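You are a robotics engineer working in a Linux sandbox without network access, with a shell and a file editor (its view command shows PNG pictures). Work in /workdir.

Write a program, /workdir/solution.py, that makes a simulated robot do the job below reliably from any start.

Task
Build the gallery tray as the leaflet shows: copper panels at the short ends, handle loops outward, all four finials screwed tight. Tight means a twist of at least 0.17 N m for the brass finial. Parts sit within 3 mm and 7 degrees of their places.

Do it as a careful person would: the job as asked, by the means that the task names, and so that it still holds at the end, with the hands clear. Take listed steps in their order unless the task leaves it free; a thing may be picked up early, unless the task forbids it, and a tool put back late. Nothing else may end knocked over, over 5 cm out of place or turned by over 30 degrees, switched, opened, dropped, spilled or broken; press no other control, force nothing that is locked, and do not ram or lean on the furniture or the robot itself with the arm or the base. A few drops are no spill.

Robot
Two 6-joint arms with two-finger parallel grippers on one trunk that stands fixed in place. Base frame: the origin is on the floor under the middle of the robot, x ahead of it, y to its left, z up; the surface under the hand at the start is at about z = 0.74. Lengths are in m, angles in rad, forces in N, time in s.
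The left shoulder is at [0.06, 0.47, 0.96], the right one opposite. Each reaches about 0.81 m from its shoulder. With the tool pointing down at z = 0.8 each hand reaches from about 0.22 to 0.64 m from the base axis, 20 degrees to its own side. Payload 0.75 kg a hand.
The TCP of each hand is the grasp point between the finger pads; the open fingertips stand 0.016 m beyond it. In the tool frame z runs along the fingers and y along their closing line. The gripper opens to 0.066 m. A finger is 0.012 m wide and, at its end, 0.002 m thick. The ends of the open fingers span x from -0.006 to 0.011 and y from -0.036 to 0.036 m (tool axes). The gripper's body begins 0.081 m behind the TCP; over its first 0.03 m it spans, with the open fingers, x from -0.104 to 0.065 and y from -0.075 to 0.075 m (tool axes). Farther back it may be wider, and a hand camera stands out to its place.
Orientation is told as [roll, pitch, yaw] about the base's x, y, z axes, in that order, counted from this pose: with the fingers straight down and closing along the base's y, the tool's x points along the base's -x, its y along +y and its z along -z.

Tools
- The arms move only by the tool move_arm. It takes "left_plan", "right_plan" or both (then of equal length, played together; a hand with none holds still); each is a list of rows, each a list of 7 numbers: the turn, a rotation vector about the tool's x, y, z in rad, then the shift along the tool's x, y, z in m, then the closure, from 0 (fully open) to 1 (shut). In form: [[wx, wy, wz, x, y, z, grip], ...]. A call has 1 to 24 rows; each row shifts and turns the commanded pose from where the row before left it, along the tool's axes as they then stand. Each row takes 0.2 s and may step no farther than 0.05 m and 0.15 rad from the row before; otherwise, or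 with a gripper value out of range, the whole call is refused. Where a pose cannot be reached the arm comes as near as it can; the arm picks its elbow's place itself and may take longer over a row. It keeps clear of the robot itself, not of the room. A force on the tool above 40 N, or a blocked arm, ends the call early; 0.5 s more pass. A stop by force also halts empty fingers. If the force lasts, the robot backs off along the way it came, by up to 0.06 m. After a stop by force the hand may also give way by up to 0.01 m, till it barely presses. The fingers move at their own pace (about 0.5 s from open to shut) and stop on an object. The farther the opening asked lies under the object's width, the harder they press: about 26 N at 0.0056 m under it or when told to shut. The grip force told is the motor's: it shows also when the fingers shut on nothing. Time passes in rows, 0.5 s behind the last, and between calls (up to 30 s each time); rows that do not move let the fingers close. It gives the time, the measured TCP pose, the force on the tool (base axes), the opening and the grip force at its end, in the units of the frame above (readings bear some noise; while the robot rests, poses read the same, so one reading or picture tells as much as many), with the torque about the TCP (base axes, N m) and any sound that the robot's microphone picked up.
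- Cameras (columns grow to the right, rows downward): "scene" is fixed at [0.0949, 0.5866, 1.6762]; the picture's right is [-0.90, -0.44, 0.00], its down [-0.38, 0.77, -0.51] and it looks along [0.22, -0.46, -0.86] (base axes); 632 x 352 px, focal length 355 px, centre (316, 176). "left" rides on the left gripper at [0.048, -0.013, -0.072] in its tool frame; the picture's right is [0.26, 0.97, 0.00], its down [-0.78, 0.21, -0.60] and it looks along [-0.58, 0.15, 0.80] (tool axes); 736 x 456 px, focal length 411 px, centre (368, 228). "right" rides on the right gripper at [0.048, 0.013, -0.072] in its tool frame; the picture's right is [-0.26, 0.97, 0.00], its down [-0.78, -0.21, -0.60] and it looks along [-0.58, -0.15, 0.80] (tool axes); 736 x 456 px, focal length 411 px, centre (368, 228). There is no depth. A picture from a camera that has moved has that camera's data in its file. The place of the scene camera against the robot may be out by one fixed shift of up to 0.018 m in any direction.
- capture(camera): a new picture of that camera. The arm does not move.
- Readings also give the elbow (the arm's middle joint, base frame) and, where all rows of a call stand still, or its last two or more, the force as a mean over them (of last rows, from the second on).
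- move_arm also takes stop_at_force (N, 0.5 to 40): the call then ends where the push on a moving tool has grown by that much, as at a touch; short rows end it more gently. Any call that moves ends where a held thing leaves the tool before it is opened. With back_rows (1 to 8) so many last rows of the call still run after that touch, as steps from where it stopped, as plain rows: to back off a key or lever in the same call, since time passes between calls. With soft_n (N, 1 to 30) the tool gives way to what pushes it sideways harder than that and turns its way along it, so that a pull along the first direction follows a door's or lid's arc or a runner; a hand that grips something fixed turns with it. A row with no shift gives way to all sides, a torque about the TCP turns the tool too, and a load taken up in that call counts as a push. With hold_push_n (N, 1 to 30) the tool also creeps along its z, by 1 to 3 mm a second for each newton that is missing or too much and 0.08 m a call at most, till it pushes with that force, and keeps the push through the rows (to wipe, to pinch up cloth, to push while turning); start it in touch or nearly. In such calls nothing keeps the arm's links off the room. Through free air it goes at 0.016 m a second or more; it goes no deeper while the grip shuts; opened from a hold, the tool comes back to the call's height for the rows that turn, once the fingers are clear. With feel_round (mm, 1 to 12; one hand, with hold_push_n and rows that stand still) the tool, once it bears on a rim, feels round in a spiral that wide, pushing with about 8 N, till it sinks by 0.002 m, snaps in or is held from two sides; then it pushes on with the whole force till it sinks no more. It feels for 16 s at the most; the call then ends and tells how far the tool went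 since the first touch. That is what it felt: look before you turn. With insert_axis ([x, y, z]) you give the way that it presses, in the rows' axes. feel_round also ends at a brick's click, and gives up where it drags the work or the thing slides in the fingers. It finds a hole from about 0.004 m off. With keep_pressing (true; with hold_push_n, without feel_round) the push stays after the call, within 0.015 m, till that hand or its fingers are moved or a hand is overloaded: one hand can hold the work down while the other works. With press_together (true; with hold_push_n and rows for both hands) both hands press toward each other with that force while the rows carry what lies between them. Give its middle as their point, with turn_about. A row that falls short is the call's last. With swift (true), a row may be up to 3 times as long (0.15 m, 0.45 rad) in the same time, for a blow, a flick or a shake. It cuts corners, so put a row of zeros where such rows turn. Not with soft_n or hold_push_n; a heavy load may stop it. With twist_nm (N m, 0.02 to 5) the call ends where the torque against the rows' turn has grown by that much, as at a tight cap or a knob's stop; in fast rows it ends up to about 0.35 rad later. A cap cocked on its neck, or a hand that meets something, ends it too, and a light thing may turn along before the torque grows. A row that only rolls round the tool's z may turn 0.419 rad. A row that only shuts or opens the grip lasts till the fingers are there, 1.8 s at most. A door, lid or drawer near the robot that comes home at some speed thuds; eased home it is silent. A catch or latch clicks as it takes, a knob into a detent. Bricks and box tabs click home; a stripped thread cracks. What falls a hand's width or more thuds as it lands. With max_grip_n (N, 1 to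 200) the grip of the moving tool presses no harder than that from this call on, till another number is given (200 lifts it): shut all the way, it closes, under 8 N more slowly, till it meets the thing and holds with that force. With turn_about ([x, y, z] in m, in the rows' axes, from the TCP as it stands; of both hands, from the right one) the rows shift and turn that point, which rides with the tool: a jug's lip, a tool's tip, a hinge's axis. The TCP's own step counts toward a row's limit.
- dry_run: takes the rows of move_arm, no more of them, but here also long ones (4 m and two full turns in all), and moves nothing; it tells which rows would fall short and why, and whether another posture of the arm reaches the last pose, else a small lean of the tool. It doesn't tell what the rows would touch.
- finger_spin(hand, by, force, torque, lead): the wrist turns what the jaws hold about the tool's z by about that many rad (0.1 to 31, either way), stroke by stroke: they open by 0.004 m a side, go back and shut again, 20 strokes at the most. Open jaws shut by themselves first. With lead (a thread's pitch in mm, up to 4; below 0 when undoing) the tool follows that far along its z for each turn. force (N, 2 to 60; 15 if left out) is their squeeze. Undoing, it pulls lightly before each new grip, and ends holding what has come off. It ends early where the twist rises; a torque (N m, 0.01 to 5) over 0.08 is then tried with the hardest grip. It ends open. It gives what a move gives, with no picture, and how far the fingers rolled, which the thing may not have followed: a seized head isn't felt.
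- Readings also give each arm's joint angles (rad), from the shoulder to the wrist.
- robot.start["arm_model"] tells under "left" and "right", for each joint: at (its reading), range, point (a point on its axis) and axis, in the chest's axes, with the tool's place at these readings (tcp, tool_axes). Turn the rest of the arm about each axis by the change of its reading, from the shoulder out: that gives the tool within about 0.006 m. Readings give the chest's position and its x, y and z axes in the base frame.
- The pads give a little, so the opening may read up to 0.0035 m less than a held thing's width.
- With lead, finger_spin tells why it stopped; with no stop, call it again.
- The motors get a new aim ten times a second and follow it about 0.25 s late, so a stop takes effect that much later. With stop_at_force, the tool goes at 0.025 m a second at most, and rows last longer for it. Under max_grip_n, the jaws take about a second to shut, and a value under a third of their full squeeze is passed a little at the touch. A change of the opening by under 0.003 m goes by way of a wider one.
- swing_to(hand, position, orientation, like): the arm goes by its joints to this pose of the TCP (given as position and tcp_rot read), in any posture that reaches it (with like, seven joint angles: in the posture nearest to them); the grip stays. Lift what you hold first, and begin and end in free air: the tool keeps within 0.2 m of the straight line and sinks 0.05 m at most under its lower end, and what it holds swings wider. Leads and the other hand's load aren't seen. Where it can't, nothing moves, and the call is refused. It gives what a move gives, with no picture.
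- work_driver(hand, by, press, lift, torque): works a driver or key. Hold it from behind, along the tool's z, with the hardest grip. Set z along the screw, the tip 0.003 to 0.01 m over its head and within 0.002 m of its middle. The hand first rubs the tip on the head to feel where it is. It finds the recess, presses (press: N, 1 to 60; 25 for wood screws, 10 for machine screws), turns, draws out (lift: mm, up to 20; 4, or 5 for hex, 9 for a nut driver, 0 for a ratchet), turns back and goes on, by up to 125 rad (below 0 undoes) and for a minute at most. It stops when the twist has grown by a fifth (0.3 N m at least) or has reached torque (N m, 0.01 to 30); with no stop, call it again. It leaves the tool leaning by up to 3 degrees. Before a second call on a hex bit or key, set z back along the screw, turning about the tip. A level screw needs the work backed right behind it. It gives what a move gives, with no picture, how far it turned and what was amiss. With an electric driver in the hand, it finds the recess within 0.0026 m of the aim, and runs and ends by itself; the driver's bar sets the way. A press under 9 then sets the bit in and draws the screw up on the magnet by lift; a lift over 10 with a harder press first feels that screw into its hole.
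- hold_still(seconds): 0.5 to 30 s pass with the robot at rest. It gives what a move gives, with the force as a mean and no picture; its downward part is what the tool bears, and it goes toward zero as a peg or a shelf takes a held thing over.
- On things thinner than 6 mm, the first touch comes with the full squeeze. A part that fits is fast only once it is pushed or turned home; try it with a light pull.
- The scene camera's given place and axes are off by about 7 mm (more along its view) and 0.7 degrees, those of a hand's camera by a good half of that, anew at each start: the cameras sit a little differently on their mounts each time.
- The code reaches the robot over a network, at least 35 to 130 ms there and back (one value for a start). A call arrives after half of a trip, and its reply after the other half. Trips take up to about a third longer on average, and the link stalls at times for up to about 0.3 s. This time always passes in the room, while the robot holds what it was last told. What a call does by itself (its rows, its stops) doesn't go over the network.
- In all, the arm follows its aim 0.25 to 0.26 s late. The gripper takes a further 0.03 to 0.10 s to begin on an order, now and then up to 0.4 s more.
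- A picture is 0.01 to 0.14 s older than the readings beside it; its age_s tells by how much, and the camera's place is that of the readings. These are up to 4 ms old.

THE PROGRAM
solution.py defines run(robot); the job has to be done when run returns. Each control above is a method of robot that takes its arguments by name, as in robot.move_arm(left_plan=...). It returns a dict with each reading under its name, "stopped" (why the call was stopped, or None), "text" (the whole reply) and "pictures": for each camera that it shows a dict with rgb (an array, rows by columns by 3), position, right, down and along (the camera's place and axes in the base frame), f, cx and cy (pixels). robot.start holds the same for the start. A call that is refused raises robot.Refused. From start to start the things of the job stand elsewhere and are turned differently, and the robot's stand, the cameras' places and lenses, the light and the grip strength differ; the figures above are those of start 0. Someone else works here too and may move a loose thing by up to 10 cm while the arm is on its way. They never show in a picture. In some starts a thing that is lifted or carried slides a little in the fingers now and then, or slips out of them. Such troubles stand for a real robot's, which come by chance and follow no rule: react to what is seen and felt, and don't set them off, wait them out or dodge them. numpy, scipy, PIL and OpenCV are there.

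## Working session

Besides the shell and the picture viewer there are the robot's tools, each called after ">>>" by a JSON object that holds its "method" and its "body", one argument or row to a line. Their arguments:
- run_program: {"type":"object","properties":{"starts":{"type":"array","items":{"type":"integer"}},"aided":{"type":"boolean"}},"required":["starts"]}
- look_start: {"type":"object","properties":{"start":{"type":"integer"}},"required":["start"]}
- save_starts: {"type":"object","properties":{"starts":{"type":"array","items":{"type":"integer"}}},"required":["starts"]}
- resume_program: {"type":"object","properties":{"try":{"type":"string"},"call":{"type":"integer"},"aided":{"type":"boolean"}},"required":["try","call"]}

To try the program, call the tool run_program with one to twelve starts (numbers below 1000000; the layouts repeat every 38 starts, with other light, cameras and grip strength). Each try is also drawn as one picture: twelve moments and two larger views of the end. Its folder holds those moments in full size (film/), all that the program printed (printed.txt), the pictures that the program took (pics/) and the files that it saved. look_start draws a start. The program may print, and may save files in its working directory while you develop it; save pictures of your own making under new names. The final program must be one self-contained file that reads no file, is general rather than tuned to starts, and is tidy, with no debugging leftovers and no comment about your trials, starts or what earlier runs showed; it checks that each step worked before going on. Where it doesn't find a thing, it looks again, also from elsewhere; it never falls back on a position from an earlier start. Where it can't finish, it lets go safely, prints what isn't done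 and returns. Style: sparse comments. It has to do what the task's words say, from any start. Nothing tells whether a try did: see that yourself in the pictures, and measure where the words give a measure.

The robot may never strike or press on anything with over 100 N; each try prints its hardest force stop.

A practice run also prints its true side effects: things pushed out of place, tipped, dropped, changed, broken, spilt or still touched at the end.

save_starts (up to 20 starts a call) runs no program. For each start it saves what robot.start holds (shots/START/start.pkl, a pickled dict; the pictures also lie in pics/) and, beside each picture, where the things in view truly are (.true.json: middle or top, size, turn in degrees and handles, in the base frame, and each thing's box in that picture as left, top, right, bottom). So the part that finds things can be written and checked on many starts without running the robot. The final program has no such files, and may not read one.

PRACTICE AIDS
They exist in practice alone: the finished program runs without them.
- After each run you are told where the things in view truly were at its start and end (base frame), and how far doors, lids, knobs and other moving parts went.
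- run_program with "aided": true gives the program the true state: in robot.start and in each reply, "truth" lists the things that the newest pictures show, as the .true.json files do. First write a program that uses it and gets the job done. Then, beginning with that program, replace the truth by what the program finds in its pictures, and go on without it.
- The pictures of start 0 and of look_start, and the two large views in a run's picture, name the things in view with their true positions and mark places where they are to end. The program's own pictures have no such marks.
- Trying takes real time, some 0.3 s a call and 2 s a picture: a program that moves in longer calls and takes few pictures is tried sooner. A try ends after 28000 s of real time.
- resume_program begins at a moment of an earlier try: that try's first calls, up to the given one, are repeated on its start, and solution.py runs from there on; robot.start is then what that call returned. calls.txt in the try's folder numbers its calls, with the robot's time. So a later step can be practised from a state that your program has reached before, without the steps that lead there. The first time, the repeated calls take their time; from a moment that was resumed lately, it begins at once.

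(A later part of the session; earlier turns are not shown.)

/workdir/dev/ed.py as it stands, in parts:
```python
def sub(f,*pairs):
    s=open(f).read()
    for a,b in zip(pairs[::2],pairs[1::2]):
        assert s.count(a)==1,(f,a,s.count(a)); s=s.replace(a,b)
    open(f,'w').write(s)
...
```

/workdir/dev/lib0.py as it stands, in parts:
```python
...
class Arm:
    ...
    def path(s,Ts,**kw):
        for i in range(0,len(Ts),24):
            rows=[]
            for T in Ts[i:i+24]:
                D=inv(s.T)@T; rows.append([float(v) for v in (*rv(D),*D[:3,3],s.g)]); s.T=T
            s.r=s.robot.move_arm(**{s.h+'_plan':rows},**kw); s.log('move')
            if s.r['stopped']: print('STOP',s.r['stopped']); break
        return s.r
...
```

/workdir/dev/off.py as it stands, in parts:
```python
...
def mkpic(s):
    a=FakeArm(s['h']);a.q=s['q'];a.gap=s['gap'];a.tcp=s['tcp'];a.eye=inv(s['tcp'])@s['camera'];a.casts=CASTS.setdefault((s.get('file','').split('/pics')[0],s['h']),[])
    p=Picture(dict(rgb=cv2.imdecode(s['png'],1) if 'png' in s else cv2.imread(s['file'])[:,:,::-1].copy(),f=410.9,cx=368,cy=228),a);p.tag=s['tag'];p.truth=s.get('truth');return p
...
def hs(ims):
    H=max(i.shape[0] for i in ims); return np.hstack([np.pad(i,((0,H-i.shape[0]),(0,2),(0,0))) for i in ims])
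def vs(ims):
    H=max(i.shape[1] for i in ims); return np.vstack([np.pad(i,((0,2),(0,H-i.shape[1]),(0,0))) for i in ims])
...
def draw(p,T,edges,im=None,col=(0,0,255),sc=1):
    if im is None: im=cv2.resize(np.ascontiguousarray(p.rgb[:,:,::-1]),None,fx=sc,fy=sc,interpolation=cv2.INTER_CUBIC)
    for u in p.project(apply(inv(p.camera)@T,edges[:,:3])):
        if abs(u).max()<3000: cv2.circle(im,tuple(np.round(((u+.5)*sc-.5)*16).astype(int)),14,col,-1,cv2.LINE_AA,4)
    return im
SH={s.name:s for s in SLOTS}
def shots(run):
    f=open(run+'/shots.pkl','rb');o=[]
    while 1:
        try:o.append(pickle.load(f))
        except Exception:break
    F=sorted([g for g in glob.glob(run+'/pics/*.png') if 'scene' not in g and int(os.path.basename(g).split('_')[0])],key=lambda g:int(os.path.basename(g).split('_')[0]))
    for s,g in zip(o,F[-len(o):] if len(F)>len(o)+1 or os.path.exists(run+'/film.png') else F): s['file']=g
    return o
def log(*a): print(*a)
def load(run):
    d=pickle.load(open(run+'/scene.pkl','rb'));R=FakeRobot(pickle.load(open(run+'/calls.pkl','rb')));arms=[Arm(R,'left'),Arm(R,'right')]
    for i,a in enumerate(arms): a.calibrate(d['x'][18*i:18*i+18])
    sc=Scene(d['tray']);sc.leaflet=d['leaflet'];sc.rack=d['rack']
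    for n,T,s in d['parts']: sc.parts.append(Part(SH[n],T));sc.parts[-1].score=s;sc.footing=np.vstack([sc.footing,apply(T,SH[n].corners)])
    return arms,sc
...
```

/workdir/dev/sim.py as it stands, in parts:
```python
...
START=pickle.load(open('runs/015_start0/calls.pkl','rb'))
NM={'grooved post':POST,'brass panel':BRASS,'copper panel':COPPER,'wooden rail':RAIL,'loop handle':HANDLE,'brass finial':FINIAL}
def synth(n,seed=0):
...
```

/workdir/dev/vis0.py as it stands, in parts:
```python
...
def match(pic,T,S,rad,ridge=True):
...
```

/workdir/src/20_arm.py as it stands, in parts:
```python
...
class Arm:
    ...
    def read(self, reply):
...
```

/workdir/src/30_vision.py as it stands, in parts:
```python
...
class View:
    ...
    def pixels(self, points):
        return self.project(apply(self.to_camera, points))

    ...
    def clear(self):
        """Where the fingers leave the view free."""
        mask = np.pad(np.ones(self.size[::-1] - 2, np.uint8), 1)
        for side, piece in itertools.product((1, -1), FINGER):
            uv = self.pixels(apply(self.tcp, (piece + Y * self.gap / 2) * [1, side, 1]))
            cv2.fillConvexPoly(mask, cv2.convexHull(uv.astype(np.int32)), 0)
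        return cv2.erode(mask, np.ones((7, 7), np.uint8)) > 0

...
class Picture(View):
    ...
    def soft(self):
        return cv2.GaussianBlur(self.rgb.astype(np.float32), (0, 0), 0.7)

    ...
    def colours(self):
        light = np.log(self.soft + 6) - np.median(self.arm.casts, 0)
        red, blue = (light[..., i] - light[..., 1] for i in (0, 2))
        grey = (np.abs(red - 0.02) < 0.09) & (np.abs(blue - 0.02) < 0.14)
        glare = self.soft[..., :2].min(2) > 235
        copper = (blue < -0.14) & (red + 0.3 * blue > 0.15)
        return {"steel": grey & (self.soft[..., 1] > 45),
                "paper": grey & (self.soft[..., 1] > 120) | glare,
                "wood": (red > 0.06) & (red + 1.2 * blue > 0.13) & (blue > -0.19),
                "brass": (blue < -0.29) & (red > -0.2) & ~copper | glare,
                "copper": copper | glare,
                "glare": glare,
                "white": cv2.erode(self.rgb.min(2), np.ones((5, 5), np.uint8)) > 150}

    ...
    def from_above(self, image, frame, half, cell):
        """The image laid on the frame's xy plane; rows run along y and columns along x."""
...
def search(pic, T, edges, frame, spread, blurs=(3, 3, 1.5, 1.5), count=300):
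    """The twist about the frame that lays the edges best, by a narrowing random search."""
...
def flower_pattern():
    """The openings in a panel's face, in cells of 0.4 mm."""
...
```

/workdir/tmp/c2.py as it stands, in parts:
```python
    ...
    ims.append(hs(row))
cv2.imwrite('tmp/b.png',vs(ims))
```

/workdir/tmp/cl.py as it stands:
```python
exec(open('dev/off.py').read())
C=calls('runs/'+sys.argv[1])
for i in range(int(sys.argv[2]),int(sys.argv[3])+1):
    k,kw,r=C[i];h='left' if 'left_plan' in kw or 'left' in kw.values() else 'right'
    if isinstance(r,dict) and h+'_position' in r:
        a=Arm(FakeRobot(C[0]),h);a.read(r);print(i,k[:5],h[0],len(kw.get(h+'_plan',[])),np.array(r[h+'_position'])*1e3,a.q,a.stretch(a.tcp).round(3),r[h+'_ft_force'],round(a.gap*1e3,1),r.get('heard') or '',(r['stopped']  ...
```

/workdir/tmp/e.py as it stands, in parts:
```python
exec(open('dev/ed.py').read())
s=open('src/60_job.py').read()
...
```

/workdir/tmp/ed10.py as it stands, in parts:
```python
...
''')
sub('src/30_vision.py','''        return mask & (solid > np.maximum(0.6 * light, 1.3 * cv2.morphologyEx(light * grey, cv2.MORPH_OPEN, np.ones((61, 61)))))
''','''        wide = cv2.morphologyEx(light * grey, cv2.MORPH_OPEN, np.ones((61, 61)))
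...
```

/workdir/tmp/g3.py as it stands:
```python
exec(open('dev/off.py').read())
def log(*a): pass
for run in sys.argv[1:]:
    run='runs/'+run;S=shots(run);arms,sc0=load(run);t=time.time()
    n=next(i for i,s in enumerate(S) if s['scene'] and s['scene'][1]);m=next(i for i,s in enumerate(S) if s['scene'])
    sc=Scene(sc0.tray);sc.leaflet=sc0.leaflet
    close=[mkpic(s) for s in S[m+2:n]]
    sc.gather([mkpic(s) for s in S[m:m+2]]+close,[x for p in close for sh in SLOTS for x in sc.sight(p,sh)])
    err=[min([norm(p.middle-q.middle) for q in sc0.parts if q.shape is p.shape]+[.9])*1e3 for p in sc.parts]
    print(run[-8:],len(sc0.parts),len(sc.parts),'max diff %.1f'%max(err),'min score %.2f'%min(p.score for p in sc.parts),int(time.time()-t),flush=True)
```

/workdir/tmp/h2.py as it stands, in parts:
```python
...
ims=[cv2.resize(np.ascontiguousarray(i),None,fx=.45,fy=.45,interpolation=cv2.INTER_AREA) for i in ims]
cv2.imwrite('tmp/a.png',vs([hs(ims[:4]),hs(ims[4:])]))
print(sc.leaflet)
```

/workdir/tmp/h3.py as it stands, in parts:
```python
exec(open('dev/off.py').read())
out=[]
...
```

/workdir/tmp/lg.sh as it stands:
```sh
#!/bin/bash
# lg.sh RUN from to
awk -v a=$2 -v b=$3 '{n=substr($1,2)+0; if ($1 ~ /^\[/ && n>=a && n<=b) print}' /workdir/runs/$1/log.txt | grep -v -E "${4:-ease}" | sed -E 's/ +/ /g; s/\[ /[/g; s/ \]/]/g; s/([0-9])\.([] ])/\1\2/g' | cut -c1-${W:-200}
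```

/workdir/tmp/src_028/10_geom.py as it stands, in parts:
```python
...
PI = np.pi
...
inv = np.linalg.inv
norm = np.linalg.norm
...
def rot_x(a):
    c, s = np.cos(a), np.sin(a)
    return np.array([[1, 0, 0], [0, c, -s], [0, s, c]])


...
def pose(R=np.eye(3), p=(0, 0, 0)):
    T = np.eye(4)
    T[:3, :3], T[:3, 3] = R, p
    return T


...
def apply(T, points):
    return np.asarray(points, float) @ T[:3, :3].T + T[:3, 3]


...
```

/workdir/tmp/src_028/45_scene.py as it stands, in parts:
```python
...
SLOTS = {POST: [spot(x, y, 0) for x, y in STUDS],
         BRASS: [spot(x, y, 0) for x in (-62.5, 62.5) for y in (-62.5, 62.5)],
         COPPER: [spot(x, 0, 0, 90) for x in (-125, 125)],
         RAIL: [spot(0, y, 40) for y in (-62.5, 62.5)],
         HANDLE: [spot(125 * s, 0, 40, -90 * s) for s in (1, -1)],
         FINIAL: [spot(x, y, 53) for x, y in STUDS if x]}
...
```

```bash
cd /workdir; export OMP_NUM_THREADS=1; python3 - <<'EOF'
exec(open('dev/ed.py').read())
sub('src/30_vision.py',"(np.abs(blue - 0.02) < 0.14)","(np.abs(blue - 0.02) < 0.14) | (self.soft.min(2) > 225)","> 120) | glare","> 120)")
EOF
(python3 tmp/g3.py 028_start1149 028_start1150 028_start1140 > tmp/o1.txt 2>&1 &) ; X='ease|tray|part|thread|sink|gap|at grasp|taken|load|seated|guess|dev drop|thud'; W=150; export W
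echo 1140; bash tmp/lg.sh 028_start1140 340 900 "$X" | head -42; echo 1150;  bash tmp/lg.sh 028_start1150 368 760 "$X" | head -40
```

```text
1140
[343 547s p96] DEVDROP brass panel [522.1 344.5 889.7]
[347 552s p97] INSPECT [505.2 370.1 760]
[354 568s p100] found brass panel 244 0.8 [496.6 396.2 771.5] [0 0 10] 
[354 568s p100] MOVE brass panel 1.62 left [496.6 396.2 771.5] [502.1 -3.5 750.1] t-30 x0 w3/21 
[368 592s p103] DEVDROP brass panel [526.2 93.6 895.1]
[372 598s p104] INSPECT [520 146.3 760]
[380 616s p107] found brass panel 336 0.711 [549.8 124 750.4] [0.1 10 0.2] 
[380 616s p107] MOVE rail 14.9 right [581.6 7.1 744.3] [325 270 740] t45 x-80 w22/36 RELAY
[402 654s p111] DEVDROP rail [514.4 12.3 860.4]
[406 658s p112] INSPECT [548.5 59.3 760]
[415 680s p115] found rail 121 0.643 [534.1 96.9 754.3] [0.2 1.3 9.9] 
[415 680s p115] INSPECT [549.8 124 760]
[439 743s p124] INSPECT [431.1 284 760]
[519 890s p154] MOVE brass panel 0.247 left [493.2 323.9 771.4] [377.5 -9.5 750] t10 x0 w3/21 
[546 927s p160] MOVE brass panel 0.228 left [499.2 431.9 771.2] [496.2 121.4 750.4] t0 x0 w3/21 
[572 963s p166] MOVE brass panel 0.12 left [503.4 504.1 771.1] [371.5 115.7 750.6] t0 x0 w3/21 
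[627 1037s p186] INSPECT [368.1 118.3 760]
[660 1109s p200] INSPECT [547.4 178.9 760]
[709 1190s p223] INSPECT [372.8 -58 760]
[742 1263s p237] INSPECT [500.5 115.7 760]
[756 1295s p243] INSPECT [545.4 195.5 760]
[762 1307s p246] found brass panel 71.6 0.5 [542.3 132.8 741.5] [0 10 0] 
[762 1307s p246] PULL [-59.9 -2.8 0] post 0.345 left
[772 1324s p247] drag [2.9 0.2 -0.6] [0.9 1.4 -3.2 1.3 1.9 -0.1] [4.5 -4.7 -1]
[773 1324s p247] drag [5.7 0.4 -0.5] [-1.7 -1.5 1 0.4 2.1 -2.9] [7.9 -9.4 -2.9]
[774 1325s p247] drag [6.4 2.5 1] [-6.4 -4.7 6.1 -1.8 5.4 -4.8] [10.4 -9.4 -3.3]
[775 1326s p247] drag [8.2 3.5 1.7] [-13.5 -3.4 5.8 -3.7 10.2 -3.2] [10.5 -6.9 -3.9]
[776 1327s p247] drag [8.2 5.5 2.5] [-22 -1.4 5.5 -8.4 14.8 -0.5] [11.7 -6.2 -1.9]
[777 1328s p247] drag [10.1 6.1 2.8] [-32.1 3.5 1.7 -12.5 18.6 0.3] [10.7 -3.6 -2]
[778 1328s p247] drag [12.6 6.4 2.8] [-44.9 5.3 4.4 -15.2 15.3 0.1] [15.5 -2.9 1.3]
[779 1329s p247] drag [8.7 6.6 1.8] [-60.5 7.5 6.4 -17.5 16.3 -2.9] [13 -0.1 1.2]
[780 1330s p247] drag [6.2 4.8 1.4] [-71.5 11.1 3.2 -22.8 17.6 1.3] [11.8 2.2 0.7]
[781 1331s p247] drag [7.7 4.2 1] [-79.6 11.7 5.2 -26.3 12.4 -0.3] [14.4 1.2 3.4]
[782 1332s p247] drag [3.7 2.6 -0.1] [-80 10.9 9.2 -30 8.8 -2.8] [13.7 0.9 3.8]
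[783 1333s p247] drag [2.6 2 -0.1] [-80 10.3 10.2 -32.4 7.4 -4.3] [13.9 0.1 1.4]
[784 1333s p247] drag [1 1.6 -0.1] [-80 11.2 8 -33.4 9.6 -2.6] [13.6 -1 1.5]
[785 1334s p247] drag [0.4 0.2 -0.3] [-80 12.8 4.8 -33.1 11.8 -0.1] [12.3 2.3 0.8]
[786 1335s p247] drag [1.9 0.4 0.2] [-80 11.8 5.9 -32.9 10.8 -0.2] [14 -1.3 0.3]
[787 1336s p247] drag [-0.9 0.1 -0.2] [-80 9.9 10 -31.5 7.2 -1.8] [13.3 -0.2 2.6]
[788 1337s p247] drag [-0.4 0.3 -0.2] [-79.8 10.4 8.5 -29.4 7.9 -3.3] [13.5 -2 1.8]
[789 1337s p247] drag [0.5 -0.4 0.2] [-80 11.7 5.4 -26.2 10.9 -5.9] [13.2 0.7 0.4]
[790 1338s p247] drag [-0.2 -0.3 -0.1] [-80 11.4 6.3 -25.6 11.3 -5] [13.2 -2.2 0.2]
1150
[371 591s p101] DEVDROP brass panel [474.1 128.8 886.5]
[375 594s p102] INSPECT [485 183.1 760]
[383 612s p105] found brass panel 341 0.737 [483.3 170 741.4] [0 10 0] 
[383 612s p105] MOVE brass panel 2.56 left [512 399.8 771.5] [507.7 -4.5 749.9] t-30 x0 w3/21 
[464 737s p119] TROUBLE the brass panel does not go in
[464 737s p119] MOVE brass panel 5.79 left [512 399.5 771.5] [382.3 -0.9 750.4] t-30 x0 w3/21 RELAY
[523 825s p130] TROUBLE the brass panel does not go in
[523 825s p130] MOVE brass panel 6.78 left [512 399.5 771.5] [379.7 -126.2 750.3] t-30 x0 w3/21 RELAY
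[586 917s p141] TROUBLE the brass panel does not go in
[586 917s p141] MOVE brass panel 7.87 left [512 399.5 771.5] [506.9 -3.5 750.6] t-30 x0 w3/21 
[650 1012s p152] TROUBLE the brass panel does not go in
[650 1012s p152] MOVE brass panel 7.97 left [512 399.5 771.5] [325 150 740] t-30 x0 w3/21 RELAY
[656 1029s p153] MOVE brass panel 1.47 right [325 150 759.5] [506.4 -3.7 749.8] t30 x-15 w3/21 
[662 1042s p155] TROUBLE a brass panel is not where it should be
[664 1046s p156] INSPECT [325 150 760]
[673 1069s p159] found brass panel 315 0.722 [349.1 124.3 746.8] [0.6 9.9 1.5] 
[673 1069s p159] MOVE brass panel 2.12 left [526.5 220.3 771.4] [379.6 -126.3 750.2] t30 x-15 w3/21 
[699 1110s p165] MOVE brass panel 0.236 left [521.4 292.2 771.5] [382 -1 750.6] t10 x0 w3/21 
[713 1129s p168] DEVDROP brass panel [444.2 75.9 882.9]
[717 1132s p169] INSPECT [462.3 129.5 760]
[725 1151s p172] gone brass panel [483.3 170 741.4]
[725 1151s p172] found brass panel 247 0.615 [483.4 169.9 741.5] [0 10 0] 
[725 1151s p172] found brass panel 218 0.647 [494.5 122 748.5] [0.3 9.9 1.1] 
[725 1151s p172] MOVE brass panel 6.52 left [494.5 122 748.5] [507.8 136.1 746.3] t0 x-35 w39/49 EDGE
[738 1177s p175] INSPECT [483.4 169.9 760]
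[746 1196s p178] gone brass panel [494.7 122.1 748.7]
[746 1196s p178] found brass panel 128 0.459 [482.2 168.6 741.4] [0 10 0] 
```

```bash
cd /workdir; export OMP_NUM_THREADS=1; cat tmp/o1.txt; W=110 bash tmp/lg.sh 028_start1150 383 430 "ease|tray"; cat > tmp/h5.py <<'EOF'
exec(open('dev/off.py').read())
run=sys.argv[1];S=shots('runs/'+run);ims=[];k=float(sys.argv[3]) if len(sys.argv)>3 else .6
for i in eval(sys.argv[2]):
    s=S[i];p=mkpic(s);im=np.ascontiguousarray(p.rgb[:,:,::-1])
    if s['held']: im=draw(p,s['tcp']@s['hold'],SH[s['held']].edges,im)
    cv2.putText(im,str(i),(5,25),0,.9,(0,255,255),2);ims.append(cv2.resize(im,None,fx=k,fy=k,interpolation=cv2.INTER_AREA))
cv2.imwrite('tmp/a.png',vs([hs(ims[i:i+3]) for i in range(0,len(ims),3)]))
EOF
python3 tmp/h5.py 028_start1150 "[107,108,109,110,111,118]"
```

```text
[383 612s p105] part 104 0.945 0.949 [0 -0 2 0.5 -0.1 0]
[383 612s p105] found brass panel 341 0.737 [483.3 170 741.4] [0 10 0] 
[383 612s p105] MOVE brass panel 2.56 left [512 399.8 771.5] [507.7 -4.5 749.9] t-30 x0 w3/21 
[385 621s p106] part 83 0.902 0.949 [0 -0 -1.3 0 0.1 0]
[390 626s p107] part 74 0.914 0.945 [0 -0 0.5 0 -0.4 -0]
[392 629s p107] at grasp [-0 -3.6 1.3 -0.9 1.1 0.9] [1.7 0.7 0.6]
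[393 630s p107] gap 2.2 [-4.1 4.7 -3 0.8 -0.6 -1.4]
[394 630s p108] taken 0.257 [0 -0 0 -0.8 -0 0.4]
[397 636s p109] load 0.154 [-0 -120 -0 2.6 -0 0.1]
[400 639s p110] load 0.166 [0 -60 0 2 0 -1.7]
[402 645s p110] thread 40 -9.99 [-0.5 -0.6] [0.7 0.6 -0.2]
[403 646s p110] sink 24 23.8 [-0.5 -0.3] [1 -0.9 1]
[404 647s p110] sink 11 10.9 [-0.2 -0.4] [1.6 -0.5 0.5]
[405 649s p110] sink -2 4.84 [0.2 -0.6] [-3.4 4.4 8.2]
[409 653s p111] load 0.161 [0 -90 0 2.2 -0 -2]
[411 659s p111] thread 40 -10.2 [-1.1 0.9] [-2 2 0.5]
[412 660s p111] sink 24 23.1 [-0.7 0.9] [-0.2 -1.2 0]
[413 661s p111] sink 11 12.1 [0.2 0.1] [-0.2 -0.6 0.6]
[414 663s p111] sink -2 5.05 [0.5 -0.8] [-11.2 10.2 10.3]
[418 667s p112] load 0.164 [0 -120 0 3.1 0 -0.6]
[420 673s p112] thread 40 4.76 [3.3 -1.5] [-4.3 4.6 11.4]
[424 676s p113] load 0.161 [-0 480 -0 -14.1 0 -4]
[426 682s p113] thread 40 -8.45 [-1.3 0.5] [-1.6 -0.3 -0.1]
[427 683s p113] sink 24 25.1 [-0.5 0.4] [-0.3 0.2 0.7]
[428 684s p113] sink 11 19.4 [-0.1 0.6] [-5.8 6.3 7.6]
```

View /workdir/tmp/a.png

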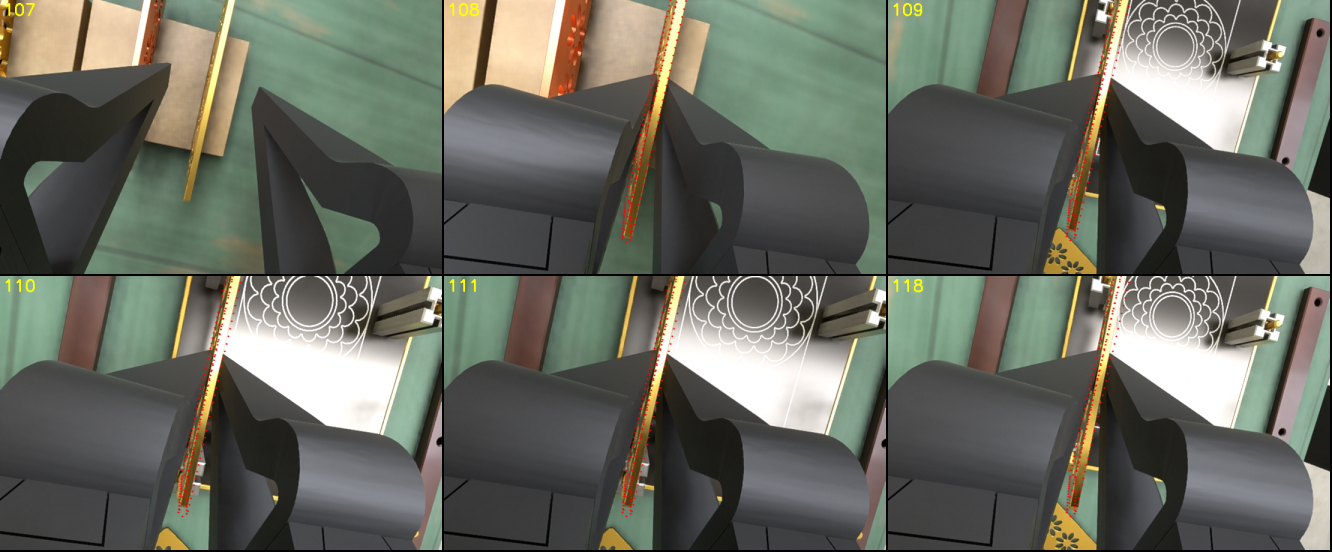

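```bash
cd /workdir; export OMP_NUM_THREADS=1; cat > tmp/h6.py <<'EOF'
exec(open('dev/off.py').read())
run=sys.argv[1];S=shots('runs/'+run);ims=[]
for i in eval(sys.argv[2]):
    s=S[i];p=mkpic(s);T=s['tcp']@s['hold'];side=np.sign(apply(inv(T),p.camera[:3,3])[1])
    face=T@pose(rot_x(-PI/2),(0,0.0015*side,0.0195));half=np.array([.066,.028])
    im=np.ascontiguousarray(p.from_above(p.rgb,face,half,.0004)[:,:,::-1]);cl=p.from_above(p.clear.astype(np.float32),face,half,.0004)
    e=cv2.Canny((flower_pattern()>.2).astype(np.uint8)*255,50,100)>0;o=im.copy();o[e]=(255,0,0);o[cl<.5]//=2
    ims.append(vs([im,o]))
cv2.imwrite('tmp/a.png',hs(ims))
EOF
python3 tmp/h6.py 028_start1150 "[108,109,111,118]"; cat tmp/o1.txt; cat runs/02[2378]_*/log.txt | grep -E '^\[[^]]*\] +load 0' | awk '{print int($5*20)/20}' | sort -n | uniq -c | tr '\n' ';'; grep -c "does not go in" runs/02[2378]_*/log.txt | grep -v ':0'
```

```text
      1 0.05;     16 0.1;     30 0.15;     21 0.2;     20 0.25;     28 0.3;     45 0.35;     49 0.4;     93 0.45;    122 0.5;    146 0.55;    125 0.6;     49 0.65;     11 0.7;      1 0.75;runs/022_start139/log.txt:1
runs/028_start1143/log.txt:1
runs/028_start1150/log.txt:4
```

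View /workdir/tmp/a.png

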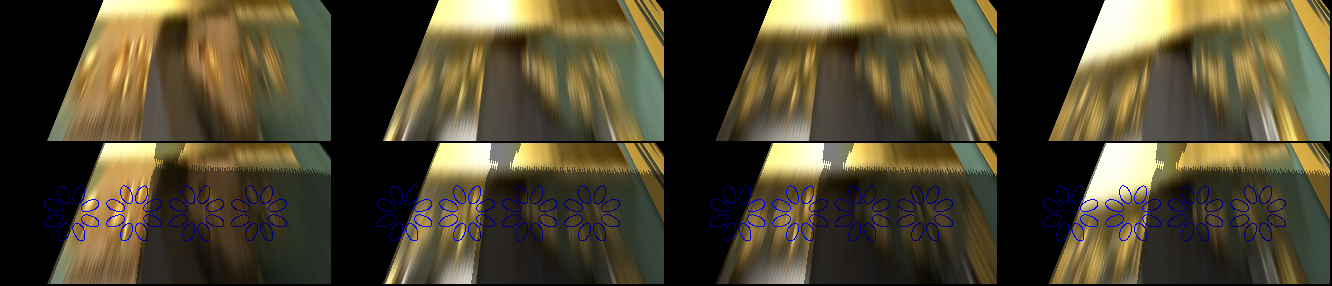

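```bash
cd /workdir; export OMP_NUM_THREADS=1; python3 - <<'EOF'
import glob,re,numpy as np
for f in sorted(glob.glob('runs/02[0-8]_*/log.txt')):
    fresh=False;o=[]
    for l in open(f):
        if 'taken' in l: fresh=True
        if 'thread' in l: fresh=False
        m=re.search(r'load (0\.\d+) \[(.*)\]',l)
        if m and fresh:
            x=np.array(m[2].split(),float)
            if float(m[1])>.3 and (abs(x[1])>50 or np.hypot(x[3],x[5])>2.2): o.append('%.2f r%d x%.1f z%.1f'%(float(m[1]),x[1],x[3],x[5]))
    if o: print(f[5:-8],' | '.join(o))
EOF
cat tmp/o1.txt; X='ease|tray|part|thread|sink|gap|at grasp|taken|load|seated|dev drop|thud|drag'; W=130; export W; bash tmp/lg.sh 028_start1150 725 831 "$X" | awk '!($4=="guess" && $7<10)' | head; echo 1140;  bash tmp/lg.sh 028_start1140 791 1200 "$X|guess" | head -12; echo 1154;  bash tmp/lg.sh 028_start1154 790 1100 "$X|guess" | head -40
```

```text
020_start101 0.33 r-120 x0.6 z4.2
020_start19 0.30 r0 x0.8 z2.4
020_start77 0.65 r0 x2.0 z-1.6
022_start1028 0.61 r0 x-0.4 z-4.8
022_start1032 0.40 r-75 x0.6 z-4.0
022_start1039 0.61 r0 x0.0 z-3.6
022_start139 0.38 r30 x-3.8 z0.6
023_start1038 0.43 r0 x0.4 z-2.4 | 0.46 r0 x-3.2 z0.8
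023_start1052 0.51 r-60 x3.7 z0.5 | 0.51 r0 x0.0 z-4.0
023_start163 0.47 r0 x-4.0 z2.8
023_start168 0.30 r-60 x1.2 z-1.5 | 0.34 r60 x-1.6 z-1.5
027_start1106 0.57 r-60 x2.6 z-1.4
027_start1118 0.41 r-60 x1.3 z1.2 | 0.32 r-60 x-1.3 z1.0 | 0.54 r0 x0.4 z-4.4
027_start228 0.66 r0 x0.4 z-2.4
027_start229 0.43 r60 x-1.2 z-2.5
027_start230 0.70 r0 x-0.0 z-2.4
027_start231 0.46 r0 x-2.0 z2.4 | 0.40 r60 x-1.6 z-1.5
027_start249 0.38 r60 x-1.6 z-2.1
028_start1143 0.56 r0 x-0.0 z-3.6 | 0.46 r0 x-3.2 z-3.6
028_start1145 0.48 r60 x-1.2 z-1.4 | 0.37 r0 x5.2 z1.2
028_start1154 0.35 r-240 x6.3 z-0.8
028_start1157 0.49 r0 x-0.8 z2.4
028_start1160 0.35 r-60 x1.3 z2.8
028_start1171 0.48 r0 x-0.4 z-5.2
028_start1176 0.38 r60 x-1.4 z-2.6 | 0.47 r-60 x0.6 z3.3
tart1149 17 18 max diff 108.5 min score 1.04 25
[725 1151s p172] gone brass panel [483.3 170 741.4]
[725 1151s p172] found brass panel 247 0.615 [483.4 169.9 741.5] [0 10 0] 
[725 1151s p172] found brass panel 218 0.647 [494.5 122 748.5] [0.3 9.9 1.1] 
[725 1151s p172] MOVE brass panel 6.52 left [494.5 122 748.5] [507.8 136.1 746.3] t0 x-35 w39/49 EDGE
[738 1177s p175] INSPECT [483.4 169.9 760]
[746 1196s p178] gone brass panel [494.7 122.1 748.7]
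[746 1196s p178] found brass panel 128 0.459 [482.2 168.6 741.4] [0 10 0] 
[779 1264s p194] guess brass panel 20.4 [355.8 -127.8 759.5]
[823 1337s p213] MOVE brass panel 4.68 left [349.1 124.3 746.8] [366.4 115.7 743.9] t0 x20 w39/49 EDGE
[823 1337s p213] MOVE brass panel 4.68 left [349.1 124.3 746.8] [366.4 115.7 743.9] t0 x20 w39/49 EDGE
1140
[794 1342s p247] pulled [-60.9 -3.3 0.6] 4.98
[797 1345s p248] MOVE rail 9.31 left [534.2 97.6 754.8] [520 -30 740] t30 x-20 w22/36 RELAY
[801 1354s p250] TROUBLE a rail is not where it should be
[803 1357s p251] INSPECT [534.2 97.6 760]
[811 1374s p254] gone brass panel [542.3 132.8 741.5]
[811 1374s p254] found rail 161 0.695 [515.3 96.6 747.9] [0 0.4 10] 
[823 1404s p259] INSPECT [439 115.1 760]
[1009 1741s p342] INSPECT [443.2 116.3 760]
[1043 1812s p357] INSPECT [498.5 486.2 760]
[1123 1947s p393] END {'brass panel': 1, 'copper panel': 2, 'rail': 2, 'handle': 2, 'finial': 4} 0 (278, 337)
1154
[795 1246s p192] DEVDROP handle [374.4 -234.3 866.3]
[799 1250s p193] INSPECT [326.4 -254.5 760]
[807 1270s p196] found handle 135 0.58 [352.6 -259 751] [0 0 10] 
[807 1270s p196] MOVE handle 0.671 right [352.6 -259 751] [426.9 -160 790.4] t-10 x0 w24/36 
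[820 1291s p198] DEVDROP handle [423.4 -160 865.9]
[824 1297s p199] INSPECT [393.9 -213.9 760]
[836 1325s p204] INSPECT [439.6 -34.8 760]
[854 1358s p212] INSPECT [410.7 -13.8 760]
[905 1451s p233] INSPECT [457.9 6.3 760]
[917 1480s p237] INSPECT [349 294.9 760]
[932 1509s p244] MOVE handle 0.233 right [331 -408.7 750.7] [427.1 -159.8 790.2] t-10 x0 w24/36 
[975 1567s p258] INSPECT [431.2 -216.1 760]
[983 1586s p261] found handle 116 0.682 [429.4 -217 751.1] [0 0 10] 
[983 1586s p261] MOVE finial 8.08 right [515 -207.4 753.9] [415 -60 750] t0 x0 w23/37 RELAY
[999 1613s p264] DEVDROP finial [414.6 -57 845.8]
[1004 1618s p265] INSPECT [444.3 -101.8 760]
[1012 1636s p268] found finial 105 0.643 [414.7 -55.8 764] [0 0 10] 
[1012 1636s p268] MOVE handle 6.88 right [429.4 -217 751.1] SLIDE [-0.9 4.9 -8.7] [-80 -6.6 27.9] [-23 -32.7 0]
[1021 1655s p269] pressed [0 0.5 0.3] [1.2 0.4 -0.3]
[1022 1658s p269] slid [-23 -31.8 1.6] [3.2 1.7 -1.8]
[1026 1666s p270] INSPECT [406 -249.5 760]
[1033 1682s p273] found handle 138 0.64 [424.6 -219.6 752.5] [0.1 0.3 10] 
[1033 1682s p273] MOVE handle 5.45 right [424.6 -219.6 752.5] SLIDE [-0.8 4.9 -8.7] [-79.8 -9.1 24.3] [-23.5 -32.4 0]
[1041 1694s p274] pressed [-0.7 -0.7 -0.9] [-2.3 -1.7 2.1]
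[1042 1696s p274] slid [-22.4 -32.6 0.4] [4.4 1.2 -1.9]
[1046 1704s p275] INSPECT [402.4 -251.7 760]
[1053 1718s p278] found handle 183 0.687 [396.8 -228.6 751.1] [0 0 10] 
[1053 1718s p278] MOVE handle 3.23 right [396.8 -228.6 751.1] SLIDE [-3.5 3.6 -8.7] [-90.6 -12.6 22.4] [-28.7 -27.9 0]
[1061 1731s p279] pressed [-1.2 0.5 -0.8] [-3.2 -1.8 1.9]
[1062 1733s p279] slid [-27.1 -27 2] [4.7 1.2 -0.9]
[1066 1741s p280] INSPECT [370.9 -256.4 760]
[1073 1756s p283] found handle 164 0.596 [373.9 -237.1 751] [0 0 10] 
[1073 1756s p283] MOVE handle 1.87 right [373.9 -237.1 751] SLIDE [-2.8 4.2 -8.7] [-87.7 -9.8 22.3] [-33.3 -22.2 0]
[1082 1773s p284] pressed [-1.3 -0.8 -0.7] [-0.4 -0.3 -0.2]
[1083 1775s p284] slid [-33.6 -20.5 1.8] [3.7 1.3 -1.3]
[1087 1783s p285] INSPECT [341.7 -257.2 760]
[1095 1803s p288] found handle 177 0.596 [344.5 -240.8 751.1] [0 0 10] 
[1098 1811s p288] END {'handle': 1, 'finial': 4} 0 (285, 150)
```

```bash
cd /workdir; export OMP_NUM_THREADS=1; cat tmp/o1.txt; cat > tmp/k1.py <<'EOF'
exec(open('dev/off.py').read())
import re
TN={'grooved post':'post','brass panel':'brass panel','copper panel':'copper panel','wooden rail':'rail','loop handle':'handle','brass finial':'finial'}
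cases=[]
for run in sorted(glob.glob('runs/02[2378]_*')+glob.glob('runs/029_*')+glob.glob('runs/03*_*')):
    if not os.path.exists(run+'/shots.pkl'): continue
    S=shots(run);L=open(run+'/log.txt').read().split('\n');d=pickle.load(open(run+'/scene.pkl','rb'))
    for n,l in enumerate(L):
        m=re.match(r'\[(\d+) \d+s p(\d+)\] INSPECT \[(.*)\]',l)
        if not m: continue
        k=int(m[2])+1;P=np.array(m[3].split(),float)/1e3;G=S[k:k+3]
        if len(G)<3 or 'file' not in G[2]: continue
        found=[];gone=[]
        for l2 in L[n+1:n+16]:
            m2=re.match(r'\[\d+ \d+s p(\d+)\] +(found|gone) ([a-z ]+?) (?:([\d.]+) [\d.]+ )?\[([^]]*)\]',l2)
            if m2 and int(m2[1])==k+2: (found if m2[2]=='found' else gone).append((m2[3],np.array(m2[5].split(),float)/1e3,m2[4]))
        tray,parts=G[2]['scene'];parts=[p for p in parts if not any(g[0]==p[0] and norm(apply(p[1],SH[p[0]].middle)-g[1])<.002 for g in gone)]
        T={}
        for s in G:
            for t in s['truth'] or []:
                if t['name'] in TN: T.setdefault((TN[t['name']],*np.round(t['centre'],3)),[]).append(1)
        want=[(key[0],np.array(key[1:]),len(v)) for key,v in T.items() if norm((np.array(key[1:])-P)[:2])<.11 and not any(p[0]==key[0] and norm(apply(p[1],SH[p[0]].middle)-key[1:])<.012 for p in parts) and sum(p[0]==key[0] for p in parts)<len(SLOTS[SH[key[0]]])]
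        for s in G: s.pop('truth');s['truth']=None
        cases.append(dict(run=run,call=int(m[1]),k=k,P=P,G=G,tray=tray,parts=parts,leaflet=d['leaflet'],rack=d['rack'],want=want,found=found))
pickle.dump(cases,open('tmp/insp.pkl','wb'))
ok=0
for i,c in enumerate(cases):
    for nm,P,n in c['want']:
        if any(f[0]==nm and norm(f[1]-P)<.008 for f in c['found']): ok+=1
        else: print(i,c['run'][5:].replace('start',''),c['call'],'MISS',nm,(P*1e3).astype(int),'off',int(norm((P-c['P'])[:2])*1e3),'views',n,[(f[0],(f[1]*1e3).astype(int),f[2]) for f in c['found'] if f[0]==nm] or '')
print(len(cases),ok)
EOF
python3 tmp/k1.py
```

```text
tart1149 17 18 max diff 108.5 min score 1.04 25
15 022_1028 704 MISS brass panel [509 258 756] off 11 views 3 
18 022_1032 411 MISS brass panel [422 254 782] off 42 views 3 [('brass panel', array([430, 252, 781]), '249')]
20 022_1032 554 MISS copper panel [ 327 -165  748] off 66 views 3 
22 022_1032 631 MISS copper panel [ 332 -169  748] off 65 views 3 
29 022_1039 380 MISS brass panel [552 376 766] off 94 views 3 [('brass panel', array([435, 154, 758]), '50.6')]
58 023_1038 143 MISS post [468 121 760] off 46 views 3 [('post', array([477, 125, 760]), '149')]
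59 023_1038 310 MISS post [352 326 760] off 46 views 3 [('post', array([360, 330, 759]), '150')]
60 023_1038 363 MISS brass panel [401 374 772] off 6 views 3 [('brass panel', array([408, 377, 771]), '264')]
61 023_1038 388 MISS post [ 469 -179  770] off 98 views 3 [('post', array([ 370, -158,  770]), '133')]
61 023_1038 388 MISS post [ 359 -162  770] off 36 views 3 [('post', array([ 370, -158,  770]), '133')]
62 023_1038 441 MISS brass panel [420 167 741] off 37 views 3 [('brass panel', array([429, 170, 741]), '368')]
64 023_1038 493 MISS brass panel [496 108 743] off 7 views 3 [('brass panel', array([505, 112, 743]), '307')]
65 023_1038 540 MISS brass panel [429 142 911] off 81 views 1 [('brass panel', array([511, 106, 741]), '60.9')]
65 023_1038 540 MISS brass panel [502 102 741] off 11 views 3 [('brass panel', array([511, 106, 741]), '60.9')]
66 023_1038 589 MISS brass panel [402 436 741] off 20 views 3 [('brass panel', array([409, 440, 741]), '494')]
67 023_1038 698 MISS brass panel [430 -39 770] off 35 views 3 [('brass panel', array([440, -35, 769]), '437')]
68 023_1038 727 MISS brass panel [ 345 -115  770] off 63 views 3 [('brass panel', array([ 356, -113,  769]), '305')]
69 023_1038 749 MISS brass panel [517 107 741] off 34 views 3 [('brass panel', array([526, 112, 741]), '363')]
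70 023_1038 894 MISS rail [292 -10 744] off 11 views 3 [('rail', array([302,  -7, 744]), '149')]
139 027_1121 507 MISS brass panel [585 194 741] off 53 views 3 
140 027_1121 516 MISS brass panel [585 194 741] off 53 views 3 
141 027_1121 539 MISS brass panel [585 194 741] off 25 views 3 
143 027_1121 618 MISS brass panel [585 194 741] off 19 views 3 
147 027_1121 919 MISS brass panel [231  14 748] off 13 views 3 
157 027_234 177 MISS post [344 317 750] off 36 views 3 [('post', array([352, 317, 749]), '96.3')]
165 028_1140 406 MISS brass panel [538 133 748] off 74 views 3 
166 028_1140 415 MISS brass panel [538 133 748] off 14 views 3 
169 028_1140 660 MISS brass panel [538 133 748] off 46 views 3 
171 028_1140 742 MISS brass panel [538 133 748] off 41 views 3 
173 028_1140 803 MISS brass panel [522 131 741] off 35 views 3 
174 028_1140 823 MISS brass panel [522 131 741] off 84 views 3 
175 028_1140 1009 MISS brass panel [522 131 741] off 80 views 3 
182 028_1143 723 MISS handle [ 378 -127  802] off 52 views 3 
183 028_1143 733 MISS handle [ 378 -127  802] off 29 views 3 
185 028_1143 763 MISS handle [ 378 -127  802] off 30 views 3 
188 028_1143 810 MISS handle [ 378 -127  802] off 1 views 3 
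191 028_1143 896 MISS handle [ 378 -127  802] off 4 views 3 
197 028_1143 1026 MISS handle [ 378 -127  802] off 2 views 3 
200 028_1143 1075 MISS handle [ 378 -127  802] off 24 views 3 
205 028_1143 1155 MISS handle [ 378 -127  802] off 8 views 3 
208 028_1143 1203 MISS handle [ 378 -127  802] off 88 views 3 
209 028_1143 1220 MISS handle [ 378 -127  802] off 26 views 3 
214 028_1143 1386 MISS handle [ 378 -127  802] off 21 views 3 
216 028_1143 1444 MISS handle [ 378 -127  802] off 20 views 3 
218 028_1143 1471 MISS handle [ 378 -127  802] off 85 views 3 
220 028_1143 1510 MISS handle [ 378 -127  802] off 12 views 3 
225 028_1143 1585 MISS handle [ 378 -127  802] off 21 views 3 
227 028_1143 1632 MISS handle [ 378 -127  802] off 17 views 3 
228 028_1143 1644 MISS handle [ 378 -127  802] off 35 views 3 
231 028_1143 1708 MISS handle [ 378 -127  802] off 21 views 3 
234 028_1143 1763 MISS handle [ 378 -127  802] off 18 views 3 
239 028_1143 1874 MISS handle [ 378 -127  802] off 29 views 3 
240 028_1143 1886 MISS handle [ 378 -127  802] off 47 views 3 
248 028_1145 539 MISS rail [611  33 744] off 4 views 3 
252 028_1145 776 MISS rail [423   0 815] off 47 views 3 
269 028_1145 1283 MISS handle [424 122 802] off 68 views 1 
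318 028_1149 830 MISS post [545 262 760] off 64 views 3 
328 028_1150 738 MISS brass panel [462 171 906] off 21 views 1 [('brass panel', array([482, 168, 741]), '128')]
328 028_1150 738 MISS brass panel [500 219 902] off 51 views 1 [('brass panel', array([482, 168, 741]), '128')]
337 028_1154 824 MISS handle [ 419 -188  770] off 36 views 3 
356 028_1157 793 MISS handle [370 -46 802] off 48 views 3 
357 028_1157 803 MISS handle [370 -46 802] off 17 views 3 
363 028_1160 127 MISS post [573 326 760] off 35 views 3 [('post', array([581, 318, 760]), '160')]
365 028_1160 409 MISS brass panel [549 192 760] off 44 views 3 [('brass panel', array([556, 184, 760]), '357')]
366 028_1160 638 MISS rail [559  24 744] off 35 views 3 [('rail', array([564,  15, 744]), '265')]
419 182
```

```bash
cd /workdir; X='ease|tray|part|thread|sink|gap|at grasp|taken|load|seated|dev drop|thud|drag|guess|stroke|tighten|  finial|reply'; W=110; export W; echo 1157; bash tmp/lg.sh 028_start1157 1000 1345 "$X" | head -16; bash tmp/lg.sh 028_start1157 1330 1339 "ease|tray"; echo 1171;  bash tmp/lg.sh 028_start1171 915 1300 "$X" | head -14; echo 1160;  bash tmp/lg.sh 028_start1160 790 1200 "$X" | head -14; echo 1167;  bash tmp/lg.sh 028_start1167 820 1170 "$X" | head -20; cat tmp/o1.txt
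```

```text
1157
[1007 1576s p231] MOVE finial 1.09 right [432.2 -99.3 753.9] [402.1 -14.9 802.9] t0 x0 w23/37 
[1022 1595s p234] DEVDROP finial [403.3 -14.5 865.4]
[1026 1599s p235] INSPECT [415.2 -51.1 760]
[1111 1755s p268] MOVE finial 1.12 right [399 -167.3 753.9] [402.3 -14.9 803.1] t0 x0 w23/37 
[1125 1776s p270] DEVDROP finial [322.4 -15.9 863.2]
[1129 1781s p271] INSPECT [345.6 -61.4 760]
[1137 1799s p274] found finial 66 0.618 [333 -77.9 750.6] [9.1 4 0.7] 
[1157 1848s p282] INSPECT [376.4 79 760]
[1208 1946s p303] INSPECT [296.4 335 760]
[1223 1980s p310] MOVE finial 4.41 right [383.4 -72.4 753] [430 -150 740] t-15 x0 w23/37 RELAY
[1239 2008s p313] MOVE finial 0.94 right [430 -150 754] [403.9 -20.4 802.9] t0 x0 w23/37 
[1332 2147s p326] MOVE finial 11 right [333 -77.9 750.6] [445 -60 740] t55 x0 w23/37 RELAY
[1338 2160s p327] TROUBLE stopped in row 1 (right hand): the force on the tool passed its limit at 58 N (the r
[1338 2160s p327] MOVE finial 11.6 right [332.9 -78 750.5] [400 -120 740] t-45 x0 w23/37 RELAY
[1332 2147s p326] part 68 0.667 0.963 [0 -0 -0 0.5 -0 0.1]
[1332 2147s p326] MOVE finial 11 right [333 -77.9 750.6] [445 -60 740] t55 x0 w23/37 RELAY
[1334 2155s p327] part 68 0.716 0.778 [11.1 -1.2 0.8 0.1 0 0]
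[1338 2160s p327] reply move_arm {'stopped': 'stopped in row 1 (right hand): the force on the tool passed its 
[1338 2160s p327] TROUBLE stopped in row 1 (right hand): the force on the tool passed its limit at 58 N (the r
[1338 2160s p327] MOVE finial 11.6 right [332.9 -78 750.5] [400 -120 740] t-45 x0 w23/37 RELAY
1171
[920 1389s p209] MOVE finial 0.99 left [369.9 29.9 763.9] [423.6 206.9 803.1] t0 x0 w23/37 
[937 1413s p212] DEVDROP finial [427.3 208.4 867.3]
[941 1418s p213] INSPECT [409.6 158 760]
[1016 1543s p245] MOVE finial 4.79 right [595.7 -212.2 753.9] [370 30 750] t15 x0 w23/37 RELAY
[1031 1569s p248] MOVE finial 1.01 left [369.9 30.1 763.7] [423.4 207.2 802.9] t0 x0 w23/37 
[1045 1589s p250] DEVDROP finial [370.5 28.1 825.6]
[1050 1595s p251] INSPECT [368.7 28.8 760]
[1058 1613s p254] found finial 92.4 0.607 [368.7 30.3 764] [0 0 10] 
[1144 1772s p285] MOVE finial 1.04 left [368.7 30.3 764] [423.7 207.1 803.4] t0 x0 w23/37 
1160
[803 1258s p196] DEVDROP finial [391.2 -118.4 862.4]
[807 1262s p197] INSPECT [422.5 -154.9 760]
[882 1399s p229] MOVE finial 0.543 right [549.7 -372.6 753.9] [344.6 -117.9 803.1] t0 x0 w23/37 
[968 1535s p242] MOVE finial 0.544 right [469.5 -283.7 753.8] [469 -125.9 803.2] t0 x0 w23/37 
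[981 1551s p244] DEVDROP finial [411.2 -144.4 865.2]
[985 1555s p245] INSPECT [429.1 -189.7 760]
[993 1573s p248] found finial 81.3 0.601 [438.3 -194.4 754] [0 0 10] 
[1056 1692s p275] MOVE finial 0.836 right [438.3 -194.4 754] [469.1 -126 803.2] t0 x0 w23/37 
[1145 1826s p288] MOVE finial 4.17 right [556.9 -180.3 753.9] [310 30 740] t15 x0 w23/37 RELAY
[1160 1850s p291] MOVE finial 0.8 left [310 30 754] [485 122.3 803.1] t0 x0 w23/37 
1167
[822 1290s p201] MOVE finial 0.532 right [454.6 -160.4 754] [318.8 -44.5 802.9] t0 x0 w23/37 
[836 1309s p203] DEVDROP finial [322.4 -42.3 865.6]
[840 1312s p204] INSPECT [360.2 -77.5 760]
[848 1330s p207] found finial 73.2 0.719 [360.2 -90.7 750.6] [9.2 3.8 0.2] 
[848 1330s p207] MOVE finial 2.42 right [455.6 -103.1 754] [319 -44.3 803.3] t0 x0 w23/37 
[936 1471s p220] MOVE finial 4.39 right [550.1 -143.8 753.9] [430 -150 740] t15 x0 w23/37 RELAY
[949 1490s p222] DEVDROP finial [467.5 -146.5 863.1]
[953 1494s p223] INSPECT [505.2 -144.5 760]
[961 1513s p226] found finial 105 0.633 [492.8 -144.6 754] [0 0 10] 
[961 1513s p226] MOVE finial 0.936 right [492.8 -144.6 754] [443.7 -53.6 802.8] t0 x0 w23/37 
[1048 1652s p239] MOVE finial 6.4 right [399.9 -102.4 753.8] [370 30 750] t-15 x0 w23/37 RELAY
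[1063 1679s p242] MOVE finial 0.93 left [369.9 30.2 764.4] [460.9 193.1 803.2] t0 x0 w23/37 
[1151 1817s p255] NOMOVE finial [360.2 -90.7 750.6]
[1151 1817s p255] TROUBLE a finial or its place is out of reach
[1153 1821s p256] INSPECT [360.2 -90.7 760]
[1162 1844s p259] found finial 70.2 0.705 [360.2 -90.9 750.5] [9.7 2.6 0.2] 
[1162 1844s p259] NOMOVE finial [360.2 -90.9 750.5]
[1162 1844s p259] TROUBLE a finial or its place is out of reach
[1164 1852s p260] INSPECT [360.2 -90.9 760]
tart1149 17 18 max diff 108.5 min score 1.04 25
```

```bash
cd /workdir; export OMP_NUM_THREADS=1; python3 tmp/cl.py 028_start1157 1333 1340; X='ease|tray|part|thread|sink|at grasp|taken|seated|dev drop|thud|drag|guess|stroke|tighten|  finial|reply|INSPECT|load'; W=110 bash tmp/lg.sh 028_start1143 860 1400 "$X" | head -24; python3 tmp/h5.py 028_start1157 "[327,328]" .5; cp tmp/a.png tmp/b.png; python3 - <<'EOF'
exec(open('dev/off.py').read())
C=pickle.load(open('tmp/insp.pkl','rb'));ims=[]
for run,call,P in (('1143',873,None),('1143',1326,(.407,-.408,.747)),('1154',824,(.419,-.188,.77)),('1157',793,(.37,-.046,.802))):
    c=min([c for c in C if run in c['run']],key=lambda c:abs(c['call']-call));print(C.index(c) if 0 else '',c['call'],c['P'],c['want'],c['found'])
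    P=np.array(P) if P else c['P']
    for s in c['G'][:3]:
        p=mkpic(s);ims.append(cv2.resize(cv2.getRectSubPix(np.ascontiguousarray(p.rgb[:,:,::-1]),(300,300),tuple(p.pixels(P).tolist())),(220,220),interpolation=cv2.INTER_AREA))
cv2.imwrite('tmp/a.png',vs([hs(ims[:6]),hs(ims[6:]),cv2.imread('tmp/b.png')]))
EOF
```

```text
1333 move_ r 19 [324.8 -56.4 874.5] [ 1.    0.59  1.32 -0.01  1.27  2.12] 0.513 [3.0, 4.7, -0.5] 65.6  
1335 move_ r 7 [330.4 -92.3 865. ] [0.69 0.4  1.87 0.94 0.83 1.2 ] 0.406 [2.5, 1.5, -1.3] 36.7  
1336 swing r 0 [330.  -92.4 865.1] [0.69 0.4  1.87 0.94 0.83 1.2 ] 0.406 [3.2, 1.9, -1.2] 36.7  
1337 move_ r 4 [330.5 -91.3 816.8] [0.68 0.52 1.9  1.1  0.76 0.97] 0.399 [-12.0, -20.1, 30.1] 33.5  
1338 move_ r 1 [330.2 -91.6 816.8] [0.68 0.52 1.9  1.11 0.77 0.95] 0.399 [-3.6, -5.5, 6.7] 34.3  stopped in row 1 (right hand): the force on the tool passed 
1339 move_ r 4 [330.7 -92.1 862.7] [0.68 0.41 1.89 0.99 0.82 1.12] 0.402 [-0.3, 0.4, -1.6] 37.4  
1340 swing r 0 [329.1 -92.3 865.6] [0.68 0.4  1.88 0.99 0.84 1.11] 0.403 [-0.6, -0.7, -1.3] 37.4  
[866 1467s p229] gap 23.8 [2.4 -5.8 4.6 -1 -1.4 -1.3]
[869 1471s p229] DEVDROP handle [381.4 -294.5 866.3]
[880 1491s p233] found handle 170 0.735 [356.1 -335.8 748.8] [0 0.9 10] 
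[984 1714s p277] MOVE handle 0.622 right [356.1 -335.8 748.8] [377.7 -107.4 790.1] t-10 x15 w24/36 
[995 1728s p279] gap 23.4 [-1.7 -0.9 1.3 0.2 0.7 -0.4]
[996 1731s p279] TROUBLE the handle is not in the fingers
[1006 1749s p283] found handle 158 0.752 [351.7 -324.4 751] [0 0 10] 
[1123 2012s p332] MOVE handle 0.439 right [351.7 -324.4 751] [377.8 -107.3 790] t-10 x0 w24/36 
[1134 2028s p334] gap 23.8 [-5.1 3.4 -3.5 1.1 2.7 0]
[1135 2030s p334] TROUBLE the handle is not in the fingers
[1145 2049s p338] found handle 130 0.667 [369.2 -321.6 751] [0 0 10] 
[1246 2265s p381] MOVE handle 0.378 right [369.2 -321.6 751] [377.8 -107.2 790.3] t0 x0 w24/36 
[1257 2279s p383] gap 23.8 [0.1 -4.6 3 -0.1 -0.3 -0.5]
[1314 2365s p394] TROUBLE the handle does not go in
[1322 2378s p397] TROUBLE stopped in row 5 (right hand): the held thing left the tool; the commanded pose is n
[1333 2401s p401] found finial 71.6 0.574 [408.7 -348.9 754] [0 0 10] 
 873 [ 0.35 -0.32  0.76] [] [('handle', array([ 0.36, -0.34,  0.75]), '170')]
 1326 [ 0.43 -0.4   0.76] [] [('finial', array([ 0.41, -0.35,  0.75]), '71.6')]
 824 [ 0.39 -0.21  0.76] [('handle', array([ 0.42, -0.19,  0.77]), 3)] []
 793 [ 0.34 -0.08  0.76] [('handle', array([ 0.37, -0.05,  0.8 ]), 3)] []
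```

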